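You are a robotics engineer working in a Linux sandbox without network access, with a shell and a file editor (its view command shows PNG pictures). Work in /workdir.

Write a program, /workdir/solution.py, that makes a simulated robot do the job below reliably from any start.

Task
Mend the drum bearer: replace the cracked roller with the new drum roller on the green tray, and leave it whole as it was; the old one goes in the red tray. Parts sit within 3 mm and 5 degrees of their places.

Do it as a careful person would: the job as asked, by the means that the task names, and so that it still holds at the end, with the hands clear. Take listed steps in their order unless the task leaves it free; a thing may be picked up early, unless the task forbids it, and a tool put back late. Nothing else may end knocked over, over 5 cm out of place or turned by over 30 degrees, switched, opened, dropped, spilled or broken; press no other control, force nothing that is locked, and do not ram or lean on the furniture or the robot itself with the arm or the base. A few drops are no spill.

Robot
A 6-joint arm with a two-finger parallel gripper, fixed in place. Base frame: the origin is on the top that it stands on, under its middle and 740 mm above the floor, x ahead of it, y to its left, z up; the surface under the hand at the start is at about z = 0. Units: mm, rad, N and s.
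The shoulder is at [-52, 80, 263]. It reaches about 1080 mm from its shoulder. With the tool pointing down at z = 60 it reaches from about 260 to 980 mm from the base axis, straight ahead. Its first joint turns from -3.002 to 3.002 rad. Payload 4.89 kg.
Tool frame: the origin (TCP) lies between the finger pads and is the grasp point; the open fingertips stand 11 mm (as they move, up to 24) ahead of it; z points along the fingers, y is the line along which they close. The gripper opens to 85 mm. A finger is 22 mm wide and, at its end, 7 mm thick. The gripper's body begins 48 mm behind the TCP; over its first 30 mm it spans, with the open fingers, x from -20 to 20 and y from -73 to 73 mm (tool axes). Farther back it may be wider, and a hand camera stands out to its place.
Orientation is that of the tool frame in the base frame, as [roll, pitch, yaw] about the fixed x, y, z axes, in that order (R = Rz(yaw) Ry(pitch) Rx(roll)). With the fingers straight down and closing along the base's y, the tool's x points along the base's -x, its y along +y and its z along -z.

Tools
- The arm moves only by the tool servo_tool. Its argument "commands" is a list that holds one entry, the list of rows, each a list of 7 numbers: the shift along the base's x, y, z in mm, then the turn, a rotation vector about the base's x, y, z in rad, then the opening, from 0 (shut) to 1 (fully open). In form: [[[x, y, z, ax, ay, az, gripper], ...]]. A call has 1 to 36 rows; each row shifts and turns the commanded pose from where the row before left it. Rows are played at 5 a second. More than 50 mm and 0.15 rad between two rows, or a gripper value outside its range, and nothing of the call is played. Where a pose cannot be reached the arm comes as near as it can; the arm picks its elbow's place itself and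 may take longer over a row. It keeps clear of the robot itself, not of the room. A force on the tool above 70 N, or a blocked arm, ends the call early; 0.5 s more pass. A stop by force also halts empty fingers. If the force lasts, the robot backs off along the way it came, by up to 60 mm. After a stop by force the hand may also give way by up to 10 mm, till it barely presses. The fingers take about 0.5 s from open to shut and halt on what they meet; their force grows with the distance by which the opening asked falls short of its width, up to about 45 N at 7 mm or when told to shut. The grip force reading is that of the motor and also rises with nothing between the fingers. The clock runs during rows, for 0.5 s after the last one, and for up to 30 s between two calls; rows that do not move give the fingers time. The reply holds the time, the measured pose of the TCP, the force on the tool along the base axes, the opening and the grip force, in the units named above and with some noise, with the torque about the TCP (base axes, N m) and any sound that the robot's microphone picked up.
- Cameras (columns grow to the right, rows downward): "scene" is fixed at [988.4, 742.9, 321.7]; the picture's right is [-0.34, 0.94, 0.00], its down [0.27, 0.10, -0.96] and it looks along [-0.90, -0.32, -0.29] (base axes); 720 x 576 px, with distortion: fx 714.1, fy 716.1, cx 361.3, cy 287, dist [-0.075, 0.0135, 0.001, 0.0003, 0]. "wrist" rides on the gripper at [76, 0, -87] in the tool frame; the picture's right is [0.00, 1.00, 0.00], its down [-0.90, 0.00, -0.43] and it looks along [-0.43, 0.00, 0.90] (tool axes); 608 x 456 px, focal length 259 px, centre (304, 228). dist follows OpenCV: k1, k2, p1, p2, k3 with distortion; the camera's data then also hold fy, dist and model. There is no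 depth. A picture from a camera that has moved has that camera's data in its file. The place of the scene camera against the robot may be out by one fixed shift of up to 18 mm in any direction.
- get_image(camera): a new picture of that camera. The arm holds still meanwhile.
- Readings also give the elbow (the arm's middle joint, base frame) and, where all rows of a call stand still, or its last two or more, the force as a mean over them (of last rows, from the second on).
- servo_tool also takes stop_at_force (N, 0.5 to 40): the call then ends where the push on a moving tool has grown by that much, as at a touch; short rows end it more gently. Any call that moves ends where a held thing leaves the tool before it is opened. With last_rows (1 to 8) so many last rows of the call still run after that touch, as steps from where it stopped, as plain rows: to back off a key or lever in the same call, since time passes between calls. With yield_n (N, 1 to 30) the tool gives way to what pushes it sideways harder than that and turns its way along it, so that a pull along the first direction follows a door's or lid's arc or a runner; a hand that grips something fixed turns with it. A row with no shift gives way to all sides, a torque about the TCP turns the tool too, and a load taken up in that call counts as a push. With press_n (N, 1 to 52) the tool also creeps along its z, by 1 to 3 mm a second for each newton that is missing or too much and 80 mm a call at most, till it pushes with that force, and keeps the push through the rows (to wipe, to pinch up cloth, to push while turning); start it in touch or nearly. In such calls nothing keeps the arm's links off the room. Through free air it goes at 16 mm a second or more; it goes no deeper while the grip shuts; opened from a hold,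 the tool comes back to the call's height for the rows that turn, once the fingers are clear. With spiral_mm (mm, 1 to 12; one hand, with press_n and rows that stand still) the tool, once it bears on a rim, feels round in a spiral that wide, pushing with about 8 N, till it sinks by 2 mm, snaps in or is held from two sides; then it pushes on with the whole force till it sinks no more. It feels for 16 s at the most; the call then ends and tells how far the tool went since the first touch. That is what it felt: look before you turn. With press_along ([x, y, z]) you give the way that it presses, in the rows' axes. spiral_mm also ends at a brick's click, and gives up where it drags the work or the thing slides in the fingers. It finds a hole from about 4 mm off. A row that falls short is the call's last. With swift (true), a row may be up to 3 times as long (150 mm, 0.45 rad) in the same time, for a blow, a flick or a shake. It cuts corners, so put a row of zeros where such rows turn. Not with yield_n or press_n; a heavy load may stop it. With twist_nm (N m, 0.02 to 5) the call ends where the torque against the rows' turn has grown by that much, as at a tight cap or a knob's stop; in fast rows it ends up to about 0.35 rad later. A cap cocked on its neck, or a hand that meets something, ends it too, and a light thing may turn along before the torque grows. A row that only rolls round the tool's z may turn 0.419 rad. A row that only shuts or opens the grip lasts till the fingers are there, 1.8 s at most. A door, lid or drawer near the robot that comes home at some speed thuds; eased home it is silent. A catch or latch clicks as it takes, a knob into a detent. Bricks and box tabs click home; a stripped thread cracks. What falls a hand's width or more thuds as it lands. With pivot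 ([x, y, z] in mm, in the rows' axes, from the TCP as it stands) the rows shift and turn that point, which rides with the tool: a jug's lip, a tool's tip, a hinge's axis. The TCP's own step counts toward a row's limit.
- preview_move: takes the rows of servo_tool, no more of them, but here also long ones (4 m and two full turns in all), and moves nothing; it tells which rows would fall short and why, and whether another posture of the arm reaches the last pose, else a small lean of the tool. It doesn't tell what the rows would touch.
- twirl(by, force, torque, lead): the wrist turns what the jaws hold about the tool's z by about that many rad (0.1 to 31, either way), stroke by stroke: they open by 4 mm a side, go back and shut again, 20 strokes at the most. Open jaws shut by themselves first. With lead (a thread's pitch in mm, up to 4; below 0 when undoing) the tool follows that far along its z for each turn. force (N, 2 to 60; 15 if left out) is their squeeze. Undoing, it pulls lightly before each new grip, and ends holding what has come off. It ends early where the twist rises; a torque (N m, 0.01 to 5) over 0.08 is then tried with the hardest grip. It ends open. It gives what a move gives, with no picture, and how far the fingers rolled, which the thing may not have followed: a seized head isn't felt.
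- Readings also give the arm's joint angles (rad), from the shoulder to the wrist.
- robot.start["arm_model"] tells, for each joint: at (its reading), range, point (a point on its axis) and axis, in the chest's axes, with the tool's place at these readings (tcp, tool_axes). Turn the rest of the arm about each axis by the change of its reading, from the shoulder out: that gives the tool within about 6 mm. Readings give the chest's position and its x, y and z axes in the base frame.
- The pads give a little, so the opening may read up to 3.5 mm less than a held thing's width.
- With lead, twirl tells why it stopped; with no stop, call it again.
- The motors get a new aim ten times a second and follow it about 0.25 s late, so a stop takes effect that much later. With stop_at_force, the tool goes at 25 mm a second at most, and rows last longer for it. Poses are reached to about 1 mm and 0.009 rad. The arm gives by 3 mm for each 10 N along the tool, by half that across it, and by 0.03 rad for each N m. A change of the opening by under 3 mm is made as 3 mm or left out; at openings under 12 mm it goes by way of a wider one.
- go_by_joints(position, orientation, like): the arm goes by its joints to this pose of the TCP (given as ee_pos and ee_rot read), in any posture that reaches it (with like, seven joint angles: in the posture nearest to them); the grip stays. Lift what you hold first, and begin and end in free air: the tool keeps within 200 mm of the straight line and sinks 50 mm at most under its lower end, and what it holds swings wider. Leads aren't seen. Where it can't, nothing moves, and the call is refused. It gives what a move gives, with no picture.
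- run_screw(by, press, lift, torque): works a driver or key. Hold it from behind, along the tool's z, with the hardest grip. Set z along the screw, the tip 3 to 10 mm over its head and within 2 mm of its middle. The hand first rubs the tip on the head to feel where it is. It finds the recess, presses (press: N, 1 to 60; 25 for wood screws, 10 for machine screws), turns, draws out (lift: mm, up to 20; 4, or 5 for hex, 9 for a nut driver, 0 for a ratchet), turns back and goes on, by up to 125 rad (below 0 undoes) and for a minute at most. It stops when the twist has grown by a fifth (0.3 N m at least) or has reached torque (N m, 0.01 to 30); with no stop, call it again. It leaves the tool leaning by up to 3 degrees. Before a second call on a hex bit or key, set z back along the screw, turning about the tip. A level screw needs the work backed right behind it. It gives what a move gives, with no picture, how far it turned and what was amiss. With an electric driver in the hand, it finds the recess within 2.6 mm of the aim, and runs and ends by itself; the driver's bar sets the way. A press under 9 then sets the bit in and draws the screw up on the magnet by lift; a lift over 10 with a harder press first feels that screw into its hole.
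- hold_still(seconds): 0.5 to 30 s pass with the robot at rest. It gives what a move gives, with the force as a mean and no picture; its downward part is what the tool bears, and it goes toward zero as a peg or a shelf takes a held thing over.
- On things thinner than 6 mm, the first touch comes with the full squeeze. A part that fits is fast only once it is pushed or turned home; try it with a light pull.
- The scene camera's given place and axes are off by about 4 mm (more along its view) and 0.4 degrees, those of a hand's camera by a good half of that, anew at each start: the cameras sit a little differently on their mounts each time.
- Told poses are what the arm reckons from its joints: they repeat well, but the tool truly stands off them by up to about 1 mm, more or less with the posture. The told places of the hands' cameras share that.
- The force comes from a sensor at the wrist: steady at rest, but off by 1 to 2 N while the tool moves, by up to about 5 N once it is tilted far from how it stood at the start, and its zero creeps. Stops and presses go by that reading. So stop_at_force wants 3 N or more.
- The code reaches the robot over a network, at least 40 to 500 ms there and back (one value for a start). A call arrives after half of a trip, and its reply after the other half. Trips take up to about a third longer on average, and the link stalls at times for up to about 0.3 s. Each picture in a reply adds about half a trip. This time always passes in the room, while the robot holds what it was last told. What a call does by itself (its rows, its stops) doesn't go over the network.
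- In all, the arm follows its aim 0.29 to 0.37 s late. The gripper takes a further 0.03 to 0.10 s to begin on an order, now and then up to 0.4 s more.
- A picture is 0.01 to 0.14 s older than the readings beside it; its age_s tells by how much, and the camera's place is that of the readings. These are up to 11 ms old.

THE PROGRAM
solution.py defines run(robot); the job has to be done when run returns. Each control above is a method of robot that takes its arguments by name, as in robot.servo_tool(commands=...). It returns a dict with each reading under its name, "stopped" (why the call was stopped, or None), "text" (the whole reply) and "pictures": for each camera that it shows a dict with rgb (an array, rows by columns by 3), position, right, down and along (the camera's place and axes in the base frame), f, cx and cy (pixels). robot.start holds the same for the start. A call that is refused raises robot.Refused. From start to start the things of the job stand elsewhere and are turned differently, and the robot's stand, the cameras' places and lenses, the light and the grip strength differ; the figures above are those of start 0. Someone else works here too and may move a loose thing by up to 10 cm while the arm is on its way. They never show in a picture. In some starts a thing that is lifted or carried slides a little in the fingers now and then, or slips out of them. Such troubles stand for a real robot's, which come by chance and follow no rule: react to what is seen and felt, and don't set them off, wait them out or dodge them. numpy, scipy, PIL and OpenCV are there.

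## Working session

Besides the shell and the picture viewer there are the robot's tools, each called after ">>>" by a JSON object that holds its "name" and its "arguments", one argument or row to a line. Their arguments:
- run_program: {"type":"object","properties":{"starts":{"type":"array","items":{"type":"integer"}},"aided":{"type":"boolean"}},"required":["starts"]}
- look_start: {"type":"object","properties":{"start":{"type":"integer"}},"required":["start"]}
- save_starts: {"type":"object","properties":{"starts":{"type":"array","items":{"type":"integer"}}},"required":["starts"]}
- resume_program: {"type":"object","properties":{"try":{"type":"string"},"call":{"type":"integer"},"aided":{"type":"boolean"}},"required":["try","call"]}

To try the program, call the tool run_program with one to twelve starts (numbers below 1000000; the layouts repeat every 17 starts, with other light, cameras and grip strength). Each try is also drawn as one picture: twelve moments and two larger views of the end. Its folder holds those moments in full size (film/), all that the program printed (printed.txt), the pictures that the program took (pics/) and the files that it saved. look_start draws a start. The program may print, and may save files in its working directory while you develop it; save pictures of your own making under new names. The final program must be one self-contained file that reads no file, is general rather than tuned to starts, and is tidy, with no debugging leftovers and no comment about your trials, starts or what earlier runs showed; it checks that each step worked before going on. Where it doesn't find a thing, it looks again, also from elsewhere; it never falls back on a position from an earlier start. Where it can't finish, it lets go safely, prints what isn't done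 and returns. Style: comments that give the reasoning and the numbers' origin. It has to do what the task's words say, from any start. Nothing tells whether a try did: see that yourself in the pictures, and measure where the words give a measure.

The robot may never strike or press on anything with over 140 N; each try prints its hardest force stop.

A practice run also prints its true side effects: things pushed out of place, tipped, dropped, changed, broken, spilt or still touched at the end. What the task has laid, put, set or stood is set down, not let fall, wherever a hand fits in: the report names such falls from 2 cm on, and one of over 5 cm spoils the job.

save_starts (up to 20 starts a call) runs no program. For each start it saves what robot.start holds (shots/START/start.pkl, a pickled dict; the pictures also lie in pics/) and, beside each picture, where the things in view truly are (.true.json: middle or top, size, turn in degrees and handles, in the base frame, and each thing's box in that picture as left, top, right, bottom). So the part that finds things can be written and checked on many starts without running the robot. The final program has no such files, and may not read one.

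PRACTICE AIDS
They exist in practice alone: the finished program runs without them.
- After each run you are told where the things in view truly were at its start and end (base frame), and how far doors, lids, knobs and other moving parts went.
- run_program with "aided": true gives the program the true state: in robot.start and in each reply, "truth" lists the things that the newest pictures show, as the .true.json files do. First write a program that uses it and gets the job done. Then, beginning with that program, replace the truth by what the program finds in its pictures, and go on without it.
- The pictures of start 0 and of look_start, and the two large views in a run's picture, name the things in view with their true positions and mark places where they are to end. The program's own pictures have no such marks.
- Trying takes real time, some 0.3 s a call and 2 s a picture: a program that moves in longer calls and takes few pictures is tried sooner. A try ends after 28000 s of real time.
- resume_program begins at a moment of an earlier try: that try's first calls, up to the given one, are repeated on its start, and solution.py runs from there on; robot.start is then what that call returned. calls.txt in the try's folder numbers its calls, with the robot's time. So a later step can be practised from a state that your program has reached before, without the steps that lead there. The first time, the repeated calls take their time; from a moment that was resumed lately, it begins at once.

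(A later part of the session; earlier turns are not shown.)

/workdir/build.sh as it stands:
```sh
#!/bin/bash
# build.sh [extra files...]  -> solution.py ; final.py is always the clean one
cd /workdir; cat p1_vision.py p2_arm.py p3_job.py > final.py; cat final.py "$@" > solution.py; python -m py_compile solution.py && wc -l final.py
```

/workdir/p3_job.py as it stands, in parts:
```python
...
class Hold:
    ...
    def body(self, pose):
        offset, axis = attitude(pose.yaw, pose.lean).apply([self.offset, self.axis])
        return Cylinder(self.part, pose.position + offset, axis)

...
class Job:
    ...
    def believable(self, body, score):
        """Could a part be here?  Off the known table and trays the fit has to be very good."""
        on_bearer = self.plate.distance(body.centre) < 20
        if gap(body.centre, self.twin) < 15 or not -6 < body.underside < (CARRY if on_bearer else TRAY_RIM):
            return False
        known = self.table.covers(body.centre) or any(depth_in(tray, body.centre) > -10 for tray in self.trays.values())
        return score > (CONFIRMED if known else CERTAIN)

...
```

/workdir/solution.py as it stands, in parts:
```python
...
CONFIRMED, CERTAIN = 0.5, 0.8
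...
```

```bash
cd /workdir && sed -n 1059,1394p solution.py
```

```text
    # ---- picking up

    def plan_grasp(self, body, goal):
        """A grasp with room for the hand, from which it can also reach goal = (place, level).

        Returns the part, with the end that is to come up, and the hand's yaw, lean and shift aside.
        """
        leans = LEANS
        if UPRIGHT < body.tilt < np.pi - UPRIGHT:
            # Close across the tilt, with the top end toward the camera:
            # leaning forward then raises it.  Either end of a roller or collar will do.
            ends = [body, body.flipped()] if body.part is not CAP and body.tilt > 1 else [body]
            choices = sorted(((end, turn_for(body.centre, end.slope), 0) for end in ends), key=lambda c: abs(c[1]))
            # If it has rolled against a wall or into a cramped place, any
            # grasp will do to carry it to a better one.
            sides = (np.pi, np.pi / 2, -np.pi / 2) if abs(body.axis[2]) < 0.3 else (np.pi,)
            choices += [(body, turn_for(body.centre, body.slope + side), 2) for side in sides]
            leans = (LEANS[0], LEAN_BACK, *LEANS[1:])
        else:
            choices = [(body, turn, 0) for turn in sorted(np.arange(-7, 8) * 0.4, key=abs)]
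        if body.tilt > 2:
            # A cap on its head falls back there unless it is turned by 1.2 rad.
            leans = (LEAN_BACK, *LEANS)

        def merit(grasp):
            # Over 6 mm of room is as good as any; a stack should not hide the part.
            drawback, end, how = grasp
            pose = grasp_pose(end, *how)
            camera = pose.position + attitude(pose.yaw, pose.lean).apply([76, 0, -107])
            hidden = any(other.hides(camera, end.centre[None])[0] for other in self.others(end.part))
            return min(self.hand_room(pose, end), 6) - 3 * hidden - drawback

        grasps = [(drawback + abs(aside) / 4, end, (inward(body.centre) + turn, lean, aside))
                  for aside in (0, 5, -5) for lean in leans for end, turn, drawback in choices]
        for _, end, how in sorted(grasps, key=merit, reverse=True):
            pose = grasp_pose(end, *how)
            way = [at_least(pose, LOOK), pose, at_least(pose, LOOK)]
            if goal:
                way += [Hold(end, pose).pose(goal[0], level) for level in (CARRY, goal[1])]
            if self.arm.reaches(way):
                return end, how
        raise Unfinished(f"the {body.part.name} lies out of reach")

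    def pick(self, body, goal=None):
        arm, part = self.arm, body.part
        body, how = self.plan_grasp(body, goal)
        grasp = grasp_pose(body, *how)
        width = span(body, grasp.yaw)
        arm.opening = width + FINGER_PLAY
        arm.move(at_least(grasp, LOOK))

        # A last look with the fingertips just over the part: it may have been
        # moved, and from here the camera's errors are smallest.
        arm.move(raised(grasp, body.centre[2] - body.underside + 14), step=20)
        seen, score = fit_part([self.look().behind(self.others(part))], body, [3, 3, 0.3], 0.01, (8, 4, 2, 2))
        # Seen square on, a part on its side shows only half as many edges.
        if score < CONFIRMED / (1 if width > part.height + 1 else 2) or gap(seen.centre, body.centre) > 5:
            raise Mishap("it is no longer where it was")
        if seen.tilt < UPRIGHT:
            seen = Cylinder(part, seen.centre)
        grasp = grasp_pose(seen, *how)
        if arm.ease_down(grasp):
            # A finger is on something.  A grip up to 4 mm higher still reaches
            # the part's middle; otherwise the next grasp keeps off both places.
            arm.shift(1.5, 2)
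            if arm.pose.position[2] - grasp.position[2] > 4:
                self.bumps += [np.append(seen.centre[:2] + side * (width / 2 + 12) * heading(grasp.yaw + np.pi / 2),
                                         seen.centre[2] + part.radius) for side in (-1, 1)]
                raise Mishap("a finger met something beside it")

        arm.set_fingers(width + 3)
        hold = Hold(seen, arm.pose)
        hold.offset[1] = 0.0        # the pads centre it
        if part is CAP and self.is_on_axle(seen):
            self.pull_cap()
        else:
            arm.send([STILL] * 3, [width - 2, 0, 0])
        if abs(arm.reply["grip_width"] - width) > 3:
            raise Mishap("the fingers did not close on it")
        self.hold, self.bumps = hold, []
        arm.held_width, arm.opening = arm.reply["grip_width"], 0.0
        if part in self.on_axle:
            self.on_axle.remove(part)
        self.lift()

    def pull_cap(self):
        """Draw the cap over its catch (7 to 12 N) while the grip tightens.

        A sudden hard grip alone springs the cap, and it then snaps back on
        so fast that the bearer comes up with it.  Rising in the same rows
        carries it clear of the catch as soon as it is free.
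        """
        rises, openings = [0.1, 0.3, 1.5, 2, 2, 2, 0, 0], [17, 14, 11, 8, 8, 8, 8, 8]
        self.arm.send([[0, 0, z, 0, 0, 0] for z in rises], openings)
        if self.arm.last_click != "pop" and self.arm.push < -5:
            self.arm.shift(-sum(rises), 2)
            raise Mishap("it sticks on the axle")

    def lift(self):
        """Raise the held part; along the axle by feel, as a pull of 10 N would tip the bearer."""
        arm, body = self.arm, self.hold.body(self.arm.pose)
        start = arm.pose.position[2]
        if self.is_threaded() and arm.shift(AXLE_TOP + 3 - body.underside, 4, touch=8):
            arm.feel_down(arm.pose.position[2] - start)
            self.release()
            raise Mishap("it binds on the axle")
        arm.move(raised(arm.pose, max(0.0, CARRY - self.hold.body(arm.pose).underside)), step=20)

    def check_hold(self, view):
        """See whether the part has slid in the fingers, and allow for it."""
        pose = self.arm.pose
        believed = self.hold.body(pose)
        closing = attitude(pose.yaw, pose.lean).apply([0, 1, 0])
        seen, score = fit_held(view, believed, closing)
        if score < CONFIRMED:
            raise Mishap("it sits askew in the fingers")
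        # One picture tells little about a shift along its line of sight, and
        # a small part's tilt only to 0.06 rad; so only a clear slide counts.
        shift = seen.centre - believed.centre
        across = unit(np.cross(closing, believed.centre - view.origin))
        if abs(shift @ across) < 1.2 and np.linalg.norm(seen.axis - believed.axis) < 0.09:
            seen = Cylinder(seen.part, believed.centre + (shift @ closing) * closing, believed.axis)
        self.hold = Hold(seen, pose)

    # ---- setting down

    def release(self):
        """Open, and draw the fingers straight up."""
        arm = self.arm
        width = arm.reply["grip_width"]
        if self.hold:
            # Held or dropped, the part is to be looked for under the hand.
            body, self.hold = self.hold.body(arm.pose), None
            self.last_seen[body.part] = body.centre if width > 5 else np.append(body.centre[:2], body.part.height / 2)
        arm.set_fingers(width + FINGER_PLAY if width > 5 else FULLY_OPEN)
        arm.move(at_least(raised(arm.pose, 5), LOOK), step=20)

    def lay(self, place, level, turn=0.0):
        """Lower the part by feel until it rests, and let go."""
        arm, hold = self.arm, self.hold
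        arm.move(hold.pose(place, CARRY, turn))
        # Feeling begins over the height of a tray's rim or of a stray part.
        arm.move(hold.pose(place, level + 25, turn), step=20)
        if not arm.feel_down(25 + 8):
            raise Mishap("it found nothing to rest on")
        self.release()

    def put_aside(self):
        """Lay the held part on the table, as upright as the hand can.

        A tumbled one then tips the rest of the way; a cap on its head comes
        onto its side, for the next round.  That takes a hand that leans far,
        so the wrist goes out to the open side.
        """
        arm, hold = self.arm, self.hold
        level_lean = min(hold.lean, arm.pose.lean)
        for spot in self.free_spots(hold.part):
            turns = [0.0] if hold.lean <= LEANS[-1] + 0.05 else [
                turn_for(spot, self.table.open_side + np.pi + swing) for swing in (0, 0.5, -0.5, 1, -1)]
            for turn in turns:
                # The hand turns before it leans, so that the wrist sweeps no wide circle.
                plumb, high, low = (hold.pose(spot, CARRY, turn, level_lean),
                                    hold.pose(spot, CARRY, turn), hold.pose(spot, 0.0, turn))
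                if self.hand_room(low, hold.body(low)) > 6 and arm.reaches([plumb, high, low, high, plumb]):
                    arm.move(plumb)
                    self.lay(spot, 0.0, turn)
                    arm.move(plumb)
                    return
        raise Unfinished("there is no free place on the table")

    def lay_in_red_tray(self):
        """The tray is light and may have been shifted: look at it from straight above."""
        # Its middle is 110 mm from the long sides; roller and open fingers take 45.
        for margin in (85, 75, 65, 55):
            place = middle_of(self.trays["red"])
            self.arm.move(self.hold.pose(place, CARRY))
            view = self.look()
            outline = sight_tray(view, "red")
            if outline is None:
                self.find_red_tray(place)
                self.come_down()
            elif depth_in(outline, place) < margin:
                self.trays["red"] = outline
            else:
                self.check_hold(view)
                return self.lay(place, TRAY_FLOOR)
        raise Mishap("the red tray keeps moving")

    def line_up(self):
        """Bring the held part over the axle, checking both in a picture."""
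        arm = self.arm
        for _ in range(4):
            arm.move(self.hold.pose(self.axle, CARRY))
            view, axle = self.look(), self.axle
            self.check_hold(view)
            if not LEAN_BACK < self.hold.lean < LEANS[-1] + 0.1:
                raise Mishap("it has swivelled in the fingers")
            if not self.bearer_in_place([view.behind([self.hold.body(arm.pose)])], self.on_axle):
                self.find_bearer()
            elif gap(axle, self.axle) < 3:
                return
        raise Mishap("the bearer keeps moving")

    def slide_on(self):
        """Thread the held part down the axle to its seat."""
        arm, part = self.arm, self.hold.part

        def left():
            return self.hold.body(arm.pose).underside - part.seat

        self.line_up()
        if not (arm.ease_down(self.hold.pose(self.axle, AXLE_TOP + 3)) or arm.feel_down(left() + 6, touch=6)):
            raise Mishap("its seat is not under it")
        # Over 0.7 mm off, the bore catches on the axle's tip, and then maybe on
        # the step under it.  The cap's catch stops it 1.4 mm short in any case.
        before = np.inf
        while 3.5 < left() < before - 1.5:
            before = left()
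            arm.send([STILL] * 2, press_n=8, press_along=[0, 0, -1], spiral_mm=3)
        # A part that has slid in the fingers is home a little early; one that
        # is still caught stands over half its height too high.
        if left() > part.height / 2 or not self.is_threaded():
            raise Mishap("it does not go down the axle")
        if part is COLLAR:
            # Caught between the opening pads and the roller, so light a ring can
            # be flicked off the axle.  From just over its seat it slides home.
            arm.shift(3, 1.5)
        self.release()

    def press_cap(self):
        """Push the cap over its catch with the shut fingertips, till it snaps.

        That takes about 25 N, more than the pads may hold by friction.  The
        arm gives 3 mm for each 10 N, so each call adds about 10 N.
        """
        arm = self.arm
        arm.opening = 0.0
        arm.move(over(self.axle, CAP_TOP + 8 + fingertip(0), lean=arm.pose.lean))
        if arm.feel_down(12):
            for _ in range(7):
                if arm.last_click == "snap" or arm.push > 46:
                    break
                arm.send([[0, 0, -1, 0, 0, 0]] * 3 + [STILL] * 2)
        arm.shift(30, 5)

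    # ---- the steps

    def recover(self):
        """After a mishap, leave the hand empty and clear of the things."""
        arm = self.arm
        # Fingers that have lost their part shut on nothing, or on the axle.
        if self.hold and arm.reply["grip_width"] > 5 and (arm.held_width or not self.is_threaded()):
            arm.held_width = arm.reply["grip_width"]
            self.lift()
            self.come_down()
            self.put_aside()
        else:
            self.release()
            arm.move(arm.pose._replace(lean=min(arm.pose.lean, LEANS[-1])))
            arm.send([STILL] * 8)       # whatever fell comes to rest

    def bring(self, part, goal, put, is_there, laid=False):
        """Get a part to its place.  goal() tells where that is, put() takes it there.

        A part that fell into its place doesn't count: it has to be `laid`.
        """
        troubled = False
        for _ in range(14):
            try:
                if troubled:
                    self.recover()
                    troubled = laid = False
                body = self.locate(part)
                if body.tilt > UPRIGHT:
                    self.pick(body)
                    self.put_aside()
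                    laid = False
                elif laid and is_there(body):
                    return
                else:
                    self.pick(body, goal())
                    put()
                    laid = True
            except Mishap as mishap:
                print(f"The {part.name}: {mishap}; trying again.")
                troubled = True
        raise Unfinished(f"the {part.name} could not be brought to its place")

    def park(self, part):
        self.bring(part, lambda: None, self.put_aside, lambda body: self.plate.distance(body.centre) > part.radius)

    def scrap_old_roller(self, laid=False):
        self.bring(OLD_ROLLER, lambda: (middle_of(self.trays["red"]), TRAY_FLOOR), self.lay_in_red_tray,
                   lambda body: depth_in(self.trays["red"], body.centre) > body.part.radius, laid)

    def mount_part(self, part, laid=False):
        self.bring(part, lambda: (self.axle, part.seat), self.slide_on,
                   lambda body: gap(body.centre, self.axle) < 2.5 and abs(body.underside - part.seat) < 3, laid)
        if part not in self.on_axle:
            self.on_axle.append(part)

    def mount_cap(self):
        self.mount_part(CAP)
        for _ in range(3):
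            if self.arm.last_click == "snap":
                return
            self.press_cap()
            self.mount_part(CAP, laid=True)
        raise Unfinished("the cap's catch did not click")

    def finish(self):
        self.scrap_old_roller(laid=True)
        self.arm.move(over(self.axle, LOOK + 15, lean=LEANS[1]))
        self.arm.move(over(self.axle, 200, lean=LEANS[1]))


def run(robot):
    job = Job(robot)
    steps = [("find the bearer, the red tray and the new roller", job.survey),
             ("take off the axle cap", lambda: job.park(CAP)),
             ("take off the thrust collar", lambda: job.park(COLLAR)),
             ("lay the cracked roller in the red tray", job.scrap_old_roller),
             ("fit the new roller", lambda: job.mount_part(NEW_ROLLER)),
             ("fit the thrust collar", lambda: job.mount_part(COLLAR)),
             ("snap on the axle cap", job.mount_cap),
             ("check the red tray and get clear", job.finish)]
    try:
        while steps:
            steps[0][1]()
            print(f"Done: {steps.pop(0)[0]}.")
    except (Unfinished, Mishap, robot.Refused) as reason:
        print(f"Stopped: {reason}.  Not done: {'; '.join(name for name, _ in steps)}.")
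        try:
            job.recover()
        except (Unfinished, Mishap, robot.Refused) as reason:
            print(f"The hand could not be cleared: {reason}.")
```

```bash
cd /workdir && python3 - <<'EOF'
s=open('p3_job.py').read()
old='''        """Could a part be here?  Off the known table and trays the fit has to be very good."""
'''
new='''        """Could a part be here?

        The fit has to be very good off the known table and trays, and for a
        part not seen before: any dark corner bears some likeness to a tyre.
        """
'''
assert s.count(old)==1; s=s.replace(old,new)
old="return score > (CONFIRMED if known else CERTAIN)"
assert s.count(old)==1; s=s.replace(old,"return score > (CONFIRMED if known and body.part in self.last_seen else CERTAIN)")
open('p3_job.py','w').write(s)
EOF
./build.sh && diff final_v6.py solution.py; awk 'length>120' solution.py | wc -l; timeout 550 python3 replay_survey.py solution.py runs/044_start* runs/037_start* runs/027_start* | cut -c1-70
```

```text
1398 final.py
962c962,966
<         """Could a part be here?  Off the known table and trays the fit has to be very good."""
---
>         """Could a part be here?
> 
>         The fit has to be very good off the known table and trays, and for a
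>         part not seen before: any dark corner bears some likeness to a tyre.
>         """
967c971
<         return score > (CONFIRMED if known else CERTAIN)
---
>         return score > (CONFIRMED if known and body.part in self.last_seen else CERTAIN)
0
runs/044_start41 ([-37.0, 347.0, 16.0], 0.0) 88 [([-37.0, 347.0, 16.0]
runs/044_start42 ([-117.0, 258.0, 14.0], 0.0) 88 [([-117.0, 258.0, 14.
runs/044_start43 ([-92.0, 271.0, 15.0], 0.01) 88 [([-92.0, 271.0, 15.0
runs/044_start44 ([-23.0, 333.0, 16.0], 0.02) 88 [([-23.0, 333.0, 16.0
runs/044_start45 ([-94.0, 272.0, 15.0], 0.0) 62 [([-94.0, 272.0, 15.0]
runs/044_start46 ([-26.0, 345.0, 15.0], 0.02) 88 [([-26.0, 345.0, 15.0
runs/044_start47 None None []
runs/044_start48 None None []
runs/044_start49 ([-44.0, 353.0, 15.0], 0.01) 88 [([-44.0, 353.0, 15.0
runs/044_start50 None None []
runs/044_start51 ([-86.0, 267.0, 16.0], 0.03) 89 [([-86.0, 267.0, 16.0
runs/044_start52 ([255.0, -91.0, 16.0], 0.01) 35 [([255.0, -91.0, 16.0
runs/037_start29 ([-27.0, 346.0, 15.0], 0.02) 75 [([-27.0, 346.0, 15.0
runs/037_start30 None None []
runs/037_start31 ([268.0, -12.0, 16.0], 0.02) 16 [([268.0, -12.0, 16.0
runs/037_start32 ([-44.0, 353.0, 15.0], 0.01) 88 [([-44.0, 353.0, 15.0
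runs/037_start33 None None []
runs/037_start34 ([-87.0, 269.0, 14.0], 0.01) 88 [([-87.0, 269.0, 14.0
runs/037_start35 ([256.0, -90.0, 14.0], 0.03) 38 [([256.0, -90.0, 14.0
runs/037_start36 ([258.0, -239.0, 15.0], 0.01) 69 [([258.0, -239.0, 15
runs/037_start37 ([-116.0, 240.0, 15.0], 0.02) 89 [([-116.0, 240.0, 15
runs/037_start38 ([-64.0, 330.0, 14.0], 0.0) 88 [([-64.0, 330.0, 14.0]
runs/037_start39 ([-115.0, 251.0, 16.0], 0.01) 89 [([-115.0, 251.0, 16
runs/037_start40 None None []
runs/027_start17 ([-86.0, 269.0, 16.0], 0.02) 74 [([-86.0, 269.0, 16.0
runs/027_start18 None None []
runs/027_start19 ([259.0, -239.0, 16.0], 0.01) 56 [([259.0, -239.0, 16
runs/027_start20 ([-116.0, 241.0, 15.0], 0.02) 89 [([-116.0, 241.0, 15
runs/027_start21 ([-65.0, 333.0, 16.0], 0.01) 88 [([-65.0, 333.0, 16.0
runs/027_start22 ([-116.0, 251.0, 15.0], 0.01) 89 [([-116.0, 251.0, 15
runs/027_start23 ([195.0, 169.0, 16.0], 0.03) 26 [([195.0, 169.0, 16.0
runs/027_start24 ([-37.0, 346.0, 14.0], 0.0) 88 [([-37.0, 346.0, 14.0]
runs/027_start25 ([-118.0, 261.0, 16.0], 0.01) 54 [([-118.0, 261.0, 16
runs/027_start26 ([-92.0, 271.0, 15.0], 0.01) 88 [([-92.0, 271.0, 15.0
runs/027_start27 ([-23.0, 333.0, 16.0], 0.02) 76 [([-23.0, 333.0, 16.0
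runs/027_start28 ([-95.0, 272.0, 15.0], 0.01) 88 [([-95.0, 272.0, 15.0
```

```bash
cd /workdir && cp final.py final_v7.py
```

```text
(no output)
```

>>> {"name": "run_program", "arguments": {
  "starts": [53,54,55,56,57,58,59,60,61,62,64,65]
}}

```text
start 53: the program ran to its end; ended at 326 s after 197 calls; force stops 0; side effects: none; picture: runs/045_start53/film.png
truly, at the start (base frame, mm): drum bearer middle [483.0, -348.0, 32.0], turned 46.0 degrees; drum roller middle [445.0, -388.0, 34.0], turned 46.0 degrees; thrust collar middle [445.0, -388.0, 50.0], turned 46.0 degrees; drum roller middle [258.0, -239.0, 15.0], turned 0.0 degrees; thrust collar middle [521.0, -308.0, 50.0], turned 46.0 degrees; axle cap middle [445.0, -388.0, 62.0], turned 46.0 degrees; axle cap middle [521.0, -308.0, 62.0], turned 46.0 degrees; cracked roller middle [521.0, -308.0, 34.0], turned 46.0 degrees; bearer scrap top [773.0, -221.0, 4.0], turned 1.0 degrees; red tray middle [773.0, -221.0, 10.0], turned 1.0 degrees; bearer leaflet middle [494.0, 40.0, 133.0], turned 1.0 degrees
truly, at the end (base frame, mm): drum bearer middle [483.0, -348.0, 32.0], turned 46.0 degrees; drum roller middle [445.0, -388.0, 34.0], turned 46.0 degrees; thrust collar middle [445.0, -388.0, 50.0], turned 46.0 degrees; drum roller middle [521.0, -309.0, 34.0], turned 16.0 degrees; thrust collar middle [521.0, -308.0, 50.0], turned 42.0 degrees; axle cap middle [445.0, -388.0, 62.0], turned 46.0 degrees; axle cap middle [521.0, -308.0, 62.0], turned 46.0 degrees; cracked roller middle [730.0, -221.0, 15.0], turned 62.0 degrees; bearer scrap top [773.0, -221.0, 4.0], turned 1.0 degrees; red tray middle [773.0, -221.0, 10.0], turned 1.0 degrees; bearer leaflet middle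 [494.0, 40.0, 133.0], turned 1.0 degrees; green tray middle [218.0, -219.0, 7.0], turned 0.0 degrees
Done: find the bearer, the red tray and the new roller.
Done: take off the axle cap.
Done: take off the thrust collar.
Done: lay the cracked roller in the red tray.
Done: fit the new roller.
Done: fit the thrust collar.
Done: snap on the axle cap.
Done: check the red tray and get clear.

start 54: the program ran to its end; ended at 332 s after 199 calls; force stops 0; side effects: none; picture: runs/045_start54/film.png
truly, at the start (base frame, mm): drum bearer middle [73.0, 440.0, 32.0], turned 23.0 degrees; drum roller middle [23.0, 418.0, 34.0], turned 23.0 degrees; thrust collar middle [23.0, 418.0, 50.0], turned 23.0 degrees; drum roller middle [-116.0, 241.0, 15.0], turned 55.0 degrees; thrust collar middle [124.0, 461.0, 50.0], turned 23.0 degrees; axle cap middle [23.0, 418.0, 62.0], turned 23.0 degrees; axle cap middle [124.0, 461.0, 62.0], turned 23.0 degrees; cracked roller middle [124.0, 461.0, 34.0], turned 23.0 degrees; bearer scrap top [283.0, 656.0, 4.0], turned 47.0 degrees; bearer leaflet middle [-119.0, 615.0, 133.0], turned 42.0 degrees; green tray middle [-155.0, 219.0, 7.0], turned 55.0 degrees
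truly, at the end (base frame, mm): drum bearer middle [73.0, 439.0, 32.0], turned 23.0 degrees; drum roller middle [23.0, 418.0, 34.0], turned 23.0 degrees; thrust collar middle [23.0, 418.0, 50.0], turned 23.0 degrees; drum roller middle [124.0, 461.0, 34.0], turned 11.0 degrees; thrust collar middle [124.0, 461.0, 50.0], turned 23.0 degrees; axle cap middle [23.0, 418.0, 62.0], turned 23.0 degrees; axle cap middle [124.0, 461.0, 62.0], turned 20.0 degrees; cracked roller middle [286.0, 663.0, 15.0], turned 11.0 degrees; bearer scrap top [283.0, 656.0, 4.0], turned 47.0 degrees; bearer leaflet middle [-119.0, 615.0, 133.0], turned 42.0 degrees; red tray middle [283.0, 656.0, 10.0], turned 47.0 degrees; green tray middle [-155.0, 219.0, 7.0], turned 55.0 degrees
Done: find the bearer, the red tray and the new roller.
Done: take off the axle cap.
Done: take off the thrust collar.
Done: lay the cracked roller in the red tray.
Done: fit the new roller.
Done: fit the thrust collar.
Done: snap on the axle cap.
Done: check the red tray and get clear.

start 55: the program ran to its end; ended at 282 s after 198 calls; force stops 0; side effects: none; picture: runs/045_start55/film.png
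truly, at the start (base frame, mm): drum bearer middle [189.0, 464.0, 32.0], turned 58.0 degrees; drum roller middle [160.0, 417.0, 34.0], turned 58.0 degrees; thrust collar middle [160.0, 417.0, 50.0], turned 58.0 degrees; drum roller middle [-65.0, 332.0, 15.0], turned 49.0 degrees; thrust collar middle [219.0, 510.0, 50.0], turned 58.0 degrees; axle cap middle [160.0, 417.0, 62.0], turned 58.0 degrees; axle cap middle [219.0, 510.0, 62.0], turned 58.0 degrees; cracked roller middle [219.0, 510.0, 34.0], turned 58.0 degrees; bearer scrap top [345.0, 732.0, 4.0], turned 38.0 degrees; bearer leaflet middle [-60.0, 701.0, 133.0], turned 48.0 degrees; red tray middle [345.0, 732.0, 10.0], turned 38.0 degrees; green tray middle [-106.0, 314.0, 7.0], turned 49.0 degrees
truly, at the end (base frame, mm): drum bearer middle [189.0, 464.0, 32.0], turned 58.0 degrees; drum roller middle [160.0, 417.0, 34.0], turned 58.0 degrees; thrust collar middle [160.0, 417.0, 50.0], turned 58.0 degrees; drum roller middle [219.0, 510.0, 34.0], turned 12.0 degrees; thrust collar middle [219.0, 511.0, 50.0], turned 58.0 degrees; axle cap middle [160.0, 417.0, 62.0], turned 58.0 degrees; axle cap middle [219.0, 510.0, 62.0], turned 58.0 degrees; cracked roller middle [312.0, 701.0, 15.0], turned 55.0 degrees; bearer scrap top [345.0, 732.0, 4.0], turned 38.0 degrees; red tray middle [345.0, 732.0, 10.0], turned 38.0 degrees; bearer leaflet middle [-60.0, 701.0, 133.0], turned 48.0 degrees; green tray middle [-106.0, 314.0, 7.0], turned 49.0 degrees
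Done: find the bearer, the red tray and the new roller.
Done: take off the axle cap.
Done: take off the thrust collar.
Done: lay the cracked roller in the red tray.
Done: fit the new roller.
Done: fit the thrust collar.
Done: snap on the axle cap.
Done: check the red tray and get clear.

start 56: the program ran to its end; ended at 284 s after 196 calls; force stops 0; side effects: none; picture: runs/045_start56/film.png
truly, at the start (base frame, mm): drum bearer middle [70.0, 448.0, 32.0], turned 53.0 degrees; drum roller middle [37.0, 404.0, 34.0], turned 53.0 degrees; thrust collar middle [37.0, 404.0, 50.0], turned 53.0 degrees; drum roller middle [-115.0, 251.0, 15.0], turned 43.0 degrees; thrust collar middle [103.0, 492.0, 50.0], turned 53.0 degrees; axle cap middle [37.0, 404.0, 62.0], turned 53.0 degrees; axle cap middle [103.0, 492.0, 62.0], turned 53.0 degrees; cracked roller middle [103.0, 492.0, 34.0], turned 53.0 degrees; bearer scrap top [298.0, 660.0, 4.0], turned 61.0 degrees; bearer leaflet middle [-80.0, 669.0, 133.0], turned 49.0 degrees; green tray middle [-158.0, 238.0, 7.0], turned 43.0 degrees
truly, at the end (base frame, mm): drum bearer middle [70.0, 448.0, 32.0], turned 53.0 degrees; drum roller middle [36.0, 404.0, 34.0], turned 53.0 degrees; thrust collar middle [36.0, 404.0, 50.0], turned 53.0 degrees; drum roller middle [103.0, 492.0, 34.0], turned 3.0 degrees; thrust collar middle [103.0, 492.0, 50.0], turned 53.0 degrees; axle cap middle [36.0, 404.0, 62.0], turned 53.0 degrees; axle cap middle [103.0, 492.0, 62.0], turned 54.0 degrees; cracked roller middle [303.0, 660.0, 15.0], turned 37.0 degrees; bearer scrap top [298.0, 660.0, 4.0], turned 61.0 degrees; bearer leaflet middle [-80.0, 669.0, 133.0], turned 49.0 degrees; red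 tray middle [298.0, 660.0, 10.0], turned 61.0 degrees; green tray middle [-158.0, 238.0, 7.0], turned 43.0 degrees
Done: find the bearer, the red tray and the new roller.
Done: take off the axle cap.
Done: take off the thrust collar.
Done: lay the cracked roller in the red tray.
Done: fit the new roller.
Done: fit the thrust collar.
Done: snap on the axle cap.
Done: check the red tray and get clear.

start 57: the program ran to its end; ended at 288 s after 215 calls; force stops 0; side effects: none; picture: runs/045_start57/film.png
truly, at the start (base frame, mm): drum bearer middle [400.0, 24.0, 32.0], turned -79.0 degrees; drum roller middle [389.0, 78.0, 34.0], turned -79.0 degrees; thrust collar middle [389.0, 78.0, 50.0], turned -79.0 degrees; drum roller middle [195.0, 169.0, 15.0], turned -36.0 degrees; thrust collar middle [410.0, -30.0, 50.0], turned -79.0 degrees; axle cap middle [389.0, 78.0, 62.0], turned -79.0 degrees; axle cap middle [410.0, -30.0, 62.0], turned -79.0 degrees; cracked roller middle [410.0, -30.0, 34.0], turned -79.0 degrees; bearer scrap top [626.0, -216.0, 4.0], turned -55.0 degrees; bearer leaflet middle [596.0, 172.0, 133.0], turned -43.0 degrees; green tray middle [174.0, 209.0, 7.0], turned -36.0 degrees
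truly, at the end (base frame, mm): drum bearer middle [400.0, 24.0, 32.0], turned -79.0 degrees; drum roller middle [389.0, 78.0, 34.0], turned -79.0 degrees; thrust collar middle [389.0, 78.0, 50.0], turned -79.0 degrees; drum roller middle [411.0, -30.0, 34.0], turned -90.0 degrees; thrust collar middle [411.0, -30.0, 50.0], turned -52.0 degrees; axle cap middle [389.0, 78.0, 62.0], turned -79.0 degrees; axle cap middle [410.0, -30.0, 62.0], turned -79.0 degrees; cracked roller middle [608.0, -220.0, 15.0], turned -97.0 degrees; bearer scrap top [626.0, -216.0, 4.0], turned -55.0 degrees; bearer leaflet middle [596.0, 172.0, 133.0], turned -43.0 degrees; red tray middle [626.0, -216.0, 10.0], turned -55.0 degrees; green tray middle [174.0, 209.0, 7.0], turned -36.0 degrees
Done: find the bearer, the red tray and the new roller.
Done: take off the axle cap.
Done: take off the thrust collar.
Done: lay the cracked roller in the red tray.
Done: fit the new roller.
Done: fit the thrust collar.
Done: snap on the axle cap.
Done: check the red tray and get clear.

start 58: the program ran to its end; ended at 297 s after 200 calls; force stops 0; side effects: none; picture: runs/045_start58/film.png
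truly, at the start (base frame, mm): drum bearer middle [194.0, 449.0, 32.0], turned 84.0 degrees; drum roller middle [188.0, 394.0, 34.0], turned 84.0 degrees; thrust collar middle [188.0, 394.0, 50.0], turned 84.0 degrees; drum roller middle [-38.0, 346.0, 15.0], turned 50.0 degrees; thrust collar middle [199.0, 504.0, 50.0], turned 84.0 degrees; axle cap middle [188.0, 394.0, 62.0], turned 84.0 degrees; axle cap middle [199.0, 504.0, 62.0], turned 84.0 degrees; cracked roller middle [199.0, 504.0, 34.0], turned 84.0 degrees; bearer scrap top [345.0, 711.0, 4.0], turned 58.0 degrees; red tray middle [345.0, 711.0, 10.0], turned 58.0 degrees
truly, at the end (base frame, mm): drum bearer middle [194.0, 449.0, 32.0], turned 84.0 degrees; drum roller middle [188.0, 394.0, 34.0], turned 84.0 degrees; thrust collar middle [188.0, 394.0, 50.0], turned 84.0 degrees; drum roller middle [199.0, 504.0, 34.0], turned 19.0 degrees; thrust collar middle [199.0, 503.0, 50.0], turned 88.0 degrees; axle cap middle [188.0, 394.0, 62.0], turned 84.0 degrees; axle cap middle [199.0, 504.0, 62.0], turned 90.0 degrees; cracked roller middle [339.0, 673.0, 15.0], turned 77.0 degrees; bearer scrap top [345.0, 711.0, 4.0], turned 58.0 degrees; red tray middle [345.0, 711.0, 10.0], turned 58.0 degrees; bearer leaflet middle [-81.0, 694.0, 133.0], turned 45.0 degrees; green tray middle [-79.0, 328.0, 7.0], turned 50.0 degrees
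Done: find the bearer, the red tray and the new roller.
Done: take off the axle cap.
Done: take off the thrust collar.
Done: lay the cracked roller in the red tray.
Done: fit the new roller.
Done: fit the thrust collar.
Done: snap on the axle cap.
Done: check the red tray and get clear.

start 59: the program ran to its end; ended at 310 s after 215 calls; force stops 0; side effects: none; picture: runs/045_start59/film.png
truly, at the start (base frame, mm): drum bearer middle [98.0, 444.0, 32.0], turned 88.0 degrees; drum roller middle [97.0, 389.0, 34.0], turned 88.0 degrees; thrust collar middle [97.0, 389.0, 50.0], turned 88.0 degrees; drum roller middle [-118.0, 259.0, 15.0], turned 50.0 degrees; thrust collar middle [100.0, 499.0, 50.0], turned 88.0 degrees; axle cap middle [97.0, 389.0, 62.0], turned 88.0 degrees; axle cap middle [100.0, 499.0, 62.0], turned 88.0 degrees; cracked roller middle [100.0, 499.0, 34.0], turned 88.0 degrees; bearer scrap top [274.0, 653.0, 4.0], turned 42.0 degrees; bearer leaflet middle [-54.0, 716.0, 133.0], turned 45.0 degrees; green tray middle [-159.0, 241.0, 7.0], turned 50.0 degrees; red tray middle [274.0, 653.0, 10.0], turned 42.0 degrees
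truly, at the end (base frame, mm): drum bearer middle [98.0, 444.0, 32.0], turned 88.0 degrees; drum roller middle [97.0, 389.0, 34.0], turned 88.0 degrees; thrust collar middle [97.0, 389.0, 50.0], turned 88.0 degrees; drum roller middle [99.0, 499.0, 34.0], turned -2.0 degrees; thrust collar middle [99.0, 499.0, 50.0], turned 63.0 degrees; axle cap middle [97.0, 389.0, 62.0], turned 88.0 degrees; axle cap middle [100.0, 499.0, 62.0], turned 92.0 degrees; cracked roller middle [276.0, 654.0, 15.0], turned 75.0 degrees; bearer scrap top [274.0, 653.0, 4.0], turned 42.0 degrees; bearer leaflet middle [-54.0, 716.0, 133.0], turned 45.0 degrees; red tray middle [274.0, 653.0, 10.0], turned 42.0 degrees; green tray middle [-160.0, 241.0, 7.0], turned 49.0 degrees
Done: find the bearer, the red tray and the new roller.
Done: take off the axle cap.
Done: take off the thrust collar.
Done: lay the cracked roller in the red tray.
The new roller: it slipped in the fingers; trying again.
Done: fit the new roller.
Done: fit the thrust collar.
Done: snap on the axle cap.
Done: check the red tray and get clear.

start 60: the program ran to its end; ended at 332 s after 199 calls; force stops 0; side effects: none; picture: runs/045_start60/film.png
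truly, at the start (base frame, mm): drum bearer middle [130.0, 388.0, 32.0], turned -15.0 degrees; drum roller middle [77.0, 402.0, 34.0], turned -15.0 degrees; thrust collar middle [77.0, 402.0, 50.0], turned -15.0 degrees; drum roller middle [-92.0, 271.0, 15.0], turned 60.0 degrees; thrust collar middle [183.0, 373.0, 50.0], turned -15.0 degrees; axle cap middle [77.0, 402.0, 62.0], turned -15.0 degrees; axle cap middle [183.0, 373.0, 62.0], turned -15.0 degrees; cracked roller middle [183.0, 373.0, 34.0], turned -15.0 degrees; bearer scrap top [279.0, 654.0, 4.0], turned 56.0 degrees
truly, at the end (base frame, mm): drum bearer middle [130.0, 387.0, 32.0], turned -16.0 degrees; drum roller middle [77.0, 402.0, 34.0], turned -16.0 degrees; thrust collar middle [77.0, 402.0, 50.0], turned -16.0 degrees; drum roller middle [183.0, 373.0, 34.0], turned 9.0 degrees; thrust collar middle [183.0, 373.0, 50.0], turned -6.0 degrees; axle cap middle [77.0, 402.0, 62.0], turned -16.0 degrees; axle cap middle [183.0, 373.0, 62.0], turned -10.0 degrees; cracked roller middle [280.0, 659.0, 15.0], turned -16.0 degrees; bearer scrap top [279.0, 654.0, 4.0], turned 56.0 degrees; red tray middle [279.0, 654.0, 10.0], turned 56.0 degrees; green tray middle [-130.0, 246.0, 7.0], turned 60.0 degrees; bearer leaflet middle [-77.0, 664.0, 133.0], turned 46.0 degrees
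Done: find the bearer, the red tray and the new roller.
Done: take off the axle cap.
Done: take off the thrust collar.
Done: lay the cracked roller in the red tray.
Done: fit the new roller.
Done: fit the thrust collar.
Done: snap on the axle cap.
Done: check the red tray and get clear.

start 61: the program ran to its end; ended at 320 s after 193 calls; force stops 0; side effects: none; picture: runs/045_start61/film.png
truly, at the start (base frame, mm): drum bearer middle [205.0, 458.0, 32.0], turned 21.0 degrees; drum roller middle [154.0, 438.0, 34.0], turned 21.0 degrees; thrust collar middle [154.0, 438.0, 50.0], turned 21.0 degrees; drum roller middle [-23.0, 333.0, 15.0], turned 62.0 degrees; thrust collar middle [256.0, 478.0, 50.0], turned 21.0 degrees; axle cap middle [154.0, 438.0, 62.0], turned 21.0 degrees; axle cap middle [256.0, 478.0, 62.0], turned 21.0 degrees; cracked roller middle [256.0, 478.0, 34.0], turned 21.0 degrees; bearer scrap top [290.0, 779.0, 4.0], turned 39.0 degrees; green tray middle [-59.0, 307.0, 7.0], turned 62.0 degrees
truly, at the end (base frame, mm): drum bearer middle [205.0, 458.0, 32.0], turned 21.0 degrees; drum roller middle [154.0, 438.0, 34.0], turned 21.0 degrees; thrust collar middle [154.0, 438.0, 50.0], turned 21.0 degrees; drum roller middle [256.0, 478.0, 34.0], turned 25.0 degrees; thrust collar middle [256.0, 478.0, 50.0], turned 22.0 degrees; axle cap middle [154.0, 438.0, 62.0], turned 21.0 degrees; axle cap middle [256.0, 478.0, 62.0], turned 22.0 degrees; cracked roller middle [283.0, 763.0, 15.0], turned 26.0 degrees; bearer scrap top [290.0, 779.0, 4.0], turned 39.0 degrees; red tray middle [290.0, 779.0, 10.0], turned 39.0 degrees; bearer leaflet middle [-104.0, 646.0, 133.0], turned 48.0 degrees; green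 tray middle [-59.0, 307.0, 7.0], turned 62.0 degrees
Done: find the bearer, the red tray and the new roller.
Done: take off the axle cap.
Done: take off the thrust collar.
Done: lay the cracked roller in the red tray.
Done: fit the new roller.
Done: fit the thrust collar.
Done: snap on the axle cap.
Done: check the red tray and get clear.

start 62: the program ran to its end; ended at 337 s after 198 calls; force stops 0; side effects: none; picture: runs/045_start62/film.png
truly, at the start (base frame, mm): drum bearer middle [110.0, 436.0, 32.0], turned 48.0 degrees; drum roller middle [73.0, 395.0, 34.0], turned 48.0 degrees; thrust collar middle [73.0, 395.0, 50.0], turned 48.0 degrees; drum roller middle [-95.0, 272.0, 15.0], turned 62.0 degrees; thrust collar middle [147.0, 476.0, 50.0], turned 48.0 degrees; axle cap middle [73.0, 395.0, 62.0], turned 48.0 degrees; axle cap middle [147.0, 476.0, 62.0], turned 48.0 degrees; cracked roller middle [147.0, 476.0, 34.0], turned 48.0 degrees; bearer scrap top [290.0, 675.0, 4.0], turned 41.0 degrees; bearer leaflet middle [-133.0, 635.0, 133.0], turned 47.0 degrees; red tray middle [290.0, 675.0, 10.0], turned 41.0 degrees
truly, at the end (base frame, mm): drum bearer middle [110.0, 435.0, 32.0], turned 48.0 degrees; drum roller middle [73.0, 395.0, 34.0], turned 48.0 degrees; thrust collar middle [73.0, 395.0, 50.0], turned 48.0 degrees; drum roller middle [147.0, 476.0, 34.0], turned 23.0 degrees; thrust collar middle [147.0, 476.0, 50.0], turned 50.0 degrees; axle cap middle [73.0, 395.0, 62.0], turned 48.0 degrees; axle cap middle [147.0, 476.0, 62.0], turned 48.0 degrees; cracked roller middle [291.0, 663.0, 15.0], turned 39.0 degrees; bearer scrap top [290.0, 675.0, 4.0], turned 41.0 degrees; red tray middle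 [290.0, 675.0, 10.0], turned 41.0 degrees; bearer leaflet middle [-133.0, 635.0, 133.0], turned 47.0 degrees; green tray middle [-131.0, 246.0, 7.0], turned 62.0 degrees
Done: find the bearer, the red tray and the new roller.
Done: take off the axle cap.
Done: take off the thrust collar.
Done: lay the cracked roller in the red tray.
Done: fit the new roller.
Done: fit the thrust collar.
Done: snap on the axle cap.
Done: check the red tray and get clear.

start 64: the program ran to its end; ended at 321 s after 284 calls; force stops 0; side effects: none; picture: runs/045_start64/film.png
truly, at the start (base frame, mm): drum bearer middle [304.0, -378.0, 32.0], turned -78.0 degrees; drum roller middle [293.0, -324.0, 34.0], turned -78.0 degrees; thrust collar middle [293.0, -324.0, 50.0], turned -78.0 degrees; drum roller middle [253.0, -85.0, 15.0], turned -78.0 degrees; thrust collar middle [316.0, -432.0, 50.0], turned -78.0 degrees; axle cap middle [293.0, -324.0, 62.0], turned -78.0 degrees; axle cap middle [316.0, -432.0, 62.0], turned -78.0 degrees; cracked roller middle [316.0, -432.0, 34.0], turned -78.0 degrees; bearer scrap top [316.0, -693.0, 4.0], turned -111.0 degrees; bearer leaflet middle [547.0, -304.0, 133.0], turned -90.0 degrees
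truly, at the end (base frame, mm): drum bearer middle [305.0, -377.0, 32.0], turned -78.0 degrees; drum roller middle [293.0, -324.0, 34.0], turned -78.0 degrees; thrust collar middle [293.0, -324.0, 50.0], turned -78.0 degrees; drum roller middle [316.0, -431.0, 34.0], turned -115.0 degrees; thrust collar middle [316.0, -431.0, 50.0], turned -76.0 degrees; axle cap middle [293.0, -324.0, 62.0], turned -78.0 degrees; axle cap middle [316.0, -431.0, 62.0], turned -78.0 degrees; cracked roller middle [306.0, -685.0, 15.0], turned -88.0 degrees; bearer scrap top [316.0, -693.0, 4.0], turned -111.0 degrees; bearer leaflet middle [547.0, -304.0, 133.0], turned -90.0 degrees; red tray middle [316.0, -693.0, 10.0], turned -111.0 degrees; green tray middle [263.0, -41.0, 7.0], turned -78.0 degrees
Done: find the bearer, the red tray and the new roller.
Done: take off the axle cap.
Done: take off the thrust collar.
Done: lay the cracked roller in the red tray.
The new roller: it slipped in the fingers; trying again.
Done: fit the new roller.
Done: fit the thrust collar.
Done: snap on the axle cap.
Done: check the red tray and get clear.

start 65: the program ran to its end; ended at 300 s after 238 calls; force stops 0; side effects: none; picture: runs/045_start65/film.png
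truly, at the start (base frame, mm): drum bearer middle [324.0, -271.0, 32.0], turned -103.0 degrees; drum roller middle [337.0, -217.0, 34.0], turned -103.0 degrees; thrust collar middle [337.0, -217.0, 50.0], turned -103.0 degrees; drum roller middle [268.0, -10.0, 15.0], turned -94.0 degrees; thrust collar middle [311.0, -324.0, 50.0], turned -103.0 degrees; axle cap middle [337.0, -217.0, 62.0], turned -103.0 degrees; axle cap middle [311.0, -324.0, 62.0], turned -103.0 degrees; cracked roller middle [311.0, -324.0, 34.0], turned -103.0 degrees; bearer scrap top [258.0, -576.0, 4.0], turned -112.0 degrees; bearer leaflet middle [538.0, -313.0, 133.0], turned -90.0 degrees
truly, at the end (base frame, mm): drum bearer middle [324.0, -271.0, 32.0], turned -103.0 degrees; drum roller middle [337.0, -217.0, 34.0], turned -103.0 degrees; thrust collar middle [337.0, -217.0, 50.0], turned -103.0 degrees; drum roller middle [311.0, -325.0, 34.0], turned -148.0 degrees; thrust collar middle [311.0, -325.0, 50.0], turned -102.0 degrees; axle cap middle [337.0, -217.0, 62.0], turned -103.0 degrees; axle cap middle [311.0, -324.0, 62.0], turned -104.0 degrees; cracked roller middle [258.0, -580.0, 15.0], turned -122.0 degrees; bearer scrap top [258.0, -576.0, 4.0], turned -112.0 degrees; bearer leaflet middle [538.0, -313.0, 133.0], turned -90.0 degrees; red tray middle [258.0, -576.0, 10.0], turned -112.0 degrees; green tray middle [291.0, 29.0, 7.0], turned -94.0 degrees
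Done: find the bearer, the red tray and the new roller.
Done: take off the axle cap.
Done: take off the thrust collar.
Done: lay the cracked roller in the red tray.
Done: fit the new roller.
Done: fit the thrust collar.
Done: snap on the axle cap.
Done: check the red tray and get clear.
```

```bash
cd /workdir && cmp solution.py final_v7.py && cmp solution.py runs/045_start65/solution.py && echo "solution.py is the tested file"; grep -c "open(\|pickle\|imwrite\|truth" solution.py; python3 - <<'EOF'
import cv2,numpy as np,glob,os
rows=[]
for s in (59,64):
    ps=sorted(glob.glob(f'runs/045_start{s}/pics/*_wrist.png'))
    def green(p):
        im=cv2.imread(p).astype(int); return ((im[...,1]-np.maximum(im[...,0],im[...,2]))>25).mean()
    idx=[i for i,p in enumerate(ps) if green(p)>0.15 and i>12]
    sel=ps[idx[0]+1:idx[0]+9]
    ims=[]
    for p in sel:
        im=cv2.resize(cv2.imread(p),(440,330)); cv2.putText(im,f'{s} {os.path.basename(p)[:3]}',(5,22),0,0.7,(0,255,255),2); ims.append(im)
    rows+=[np.hstack(ims[:4]),np.hstack(ims[4:8])]
cv2.imwrite('m59_64.png',np.vstack(rows))
EOF
```

```text
solution.py is the tested file
0
```

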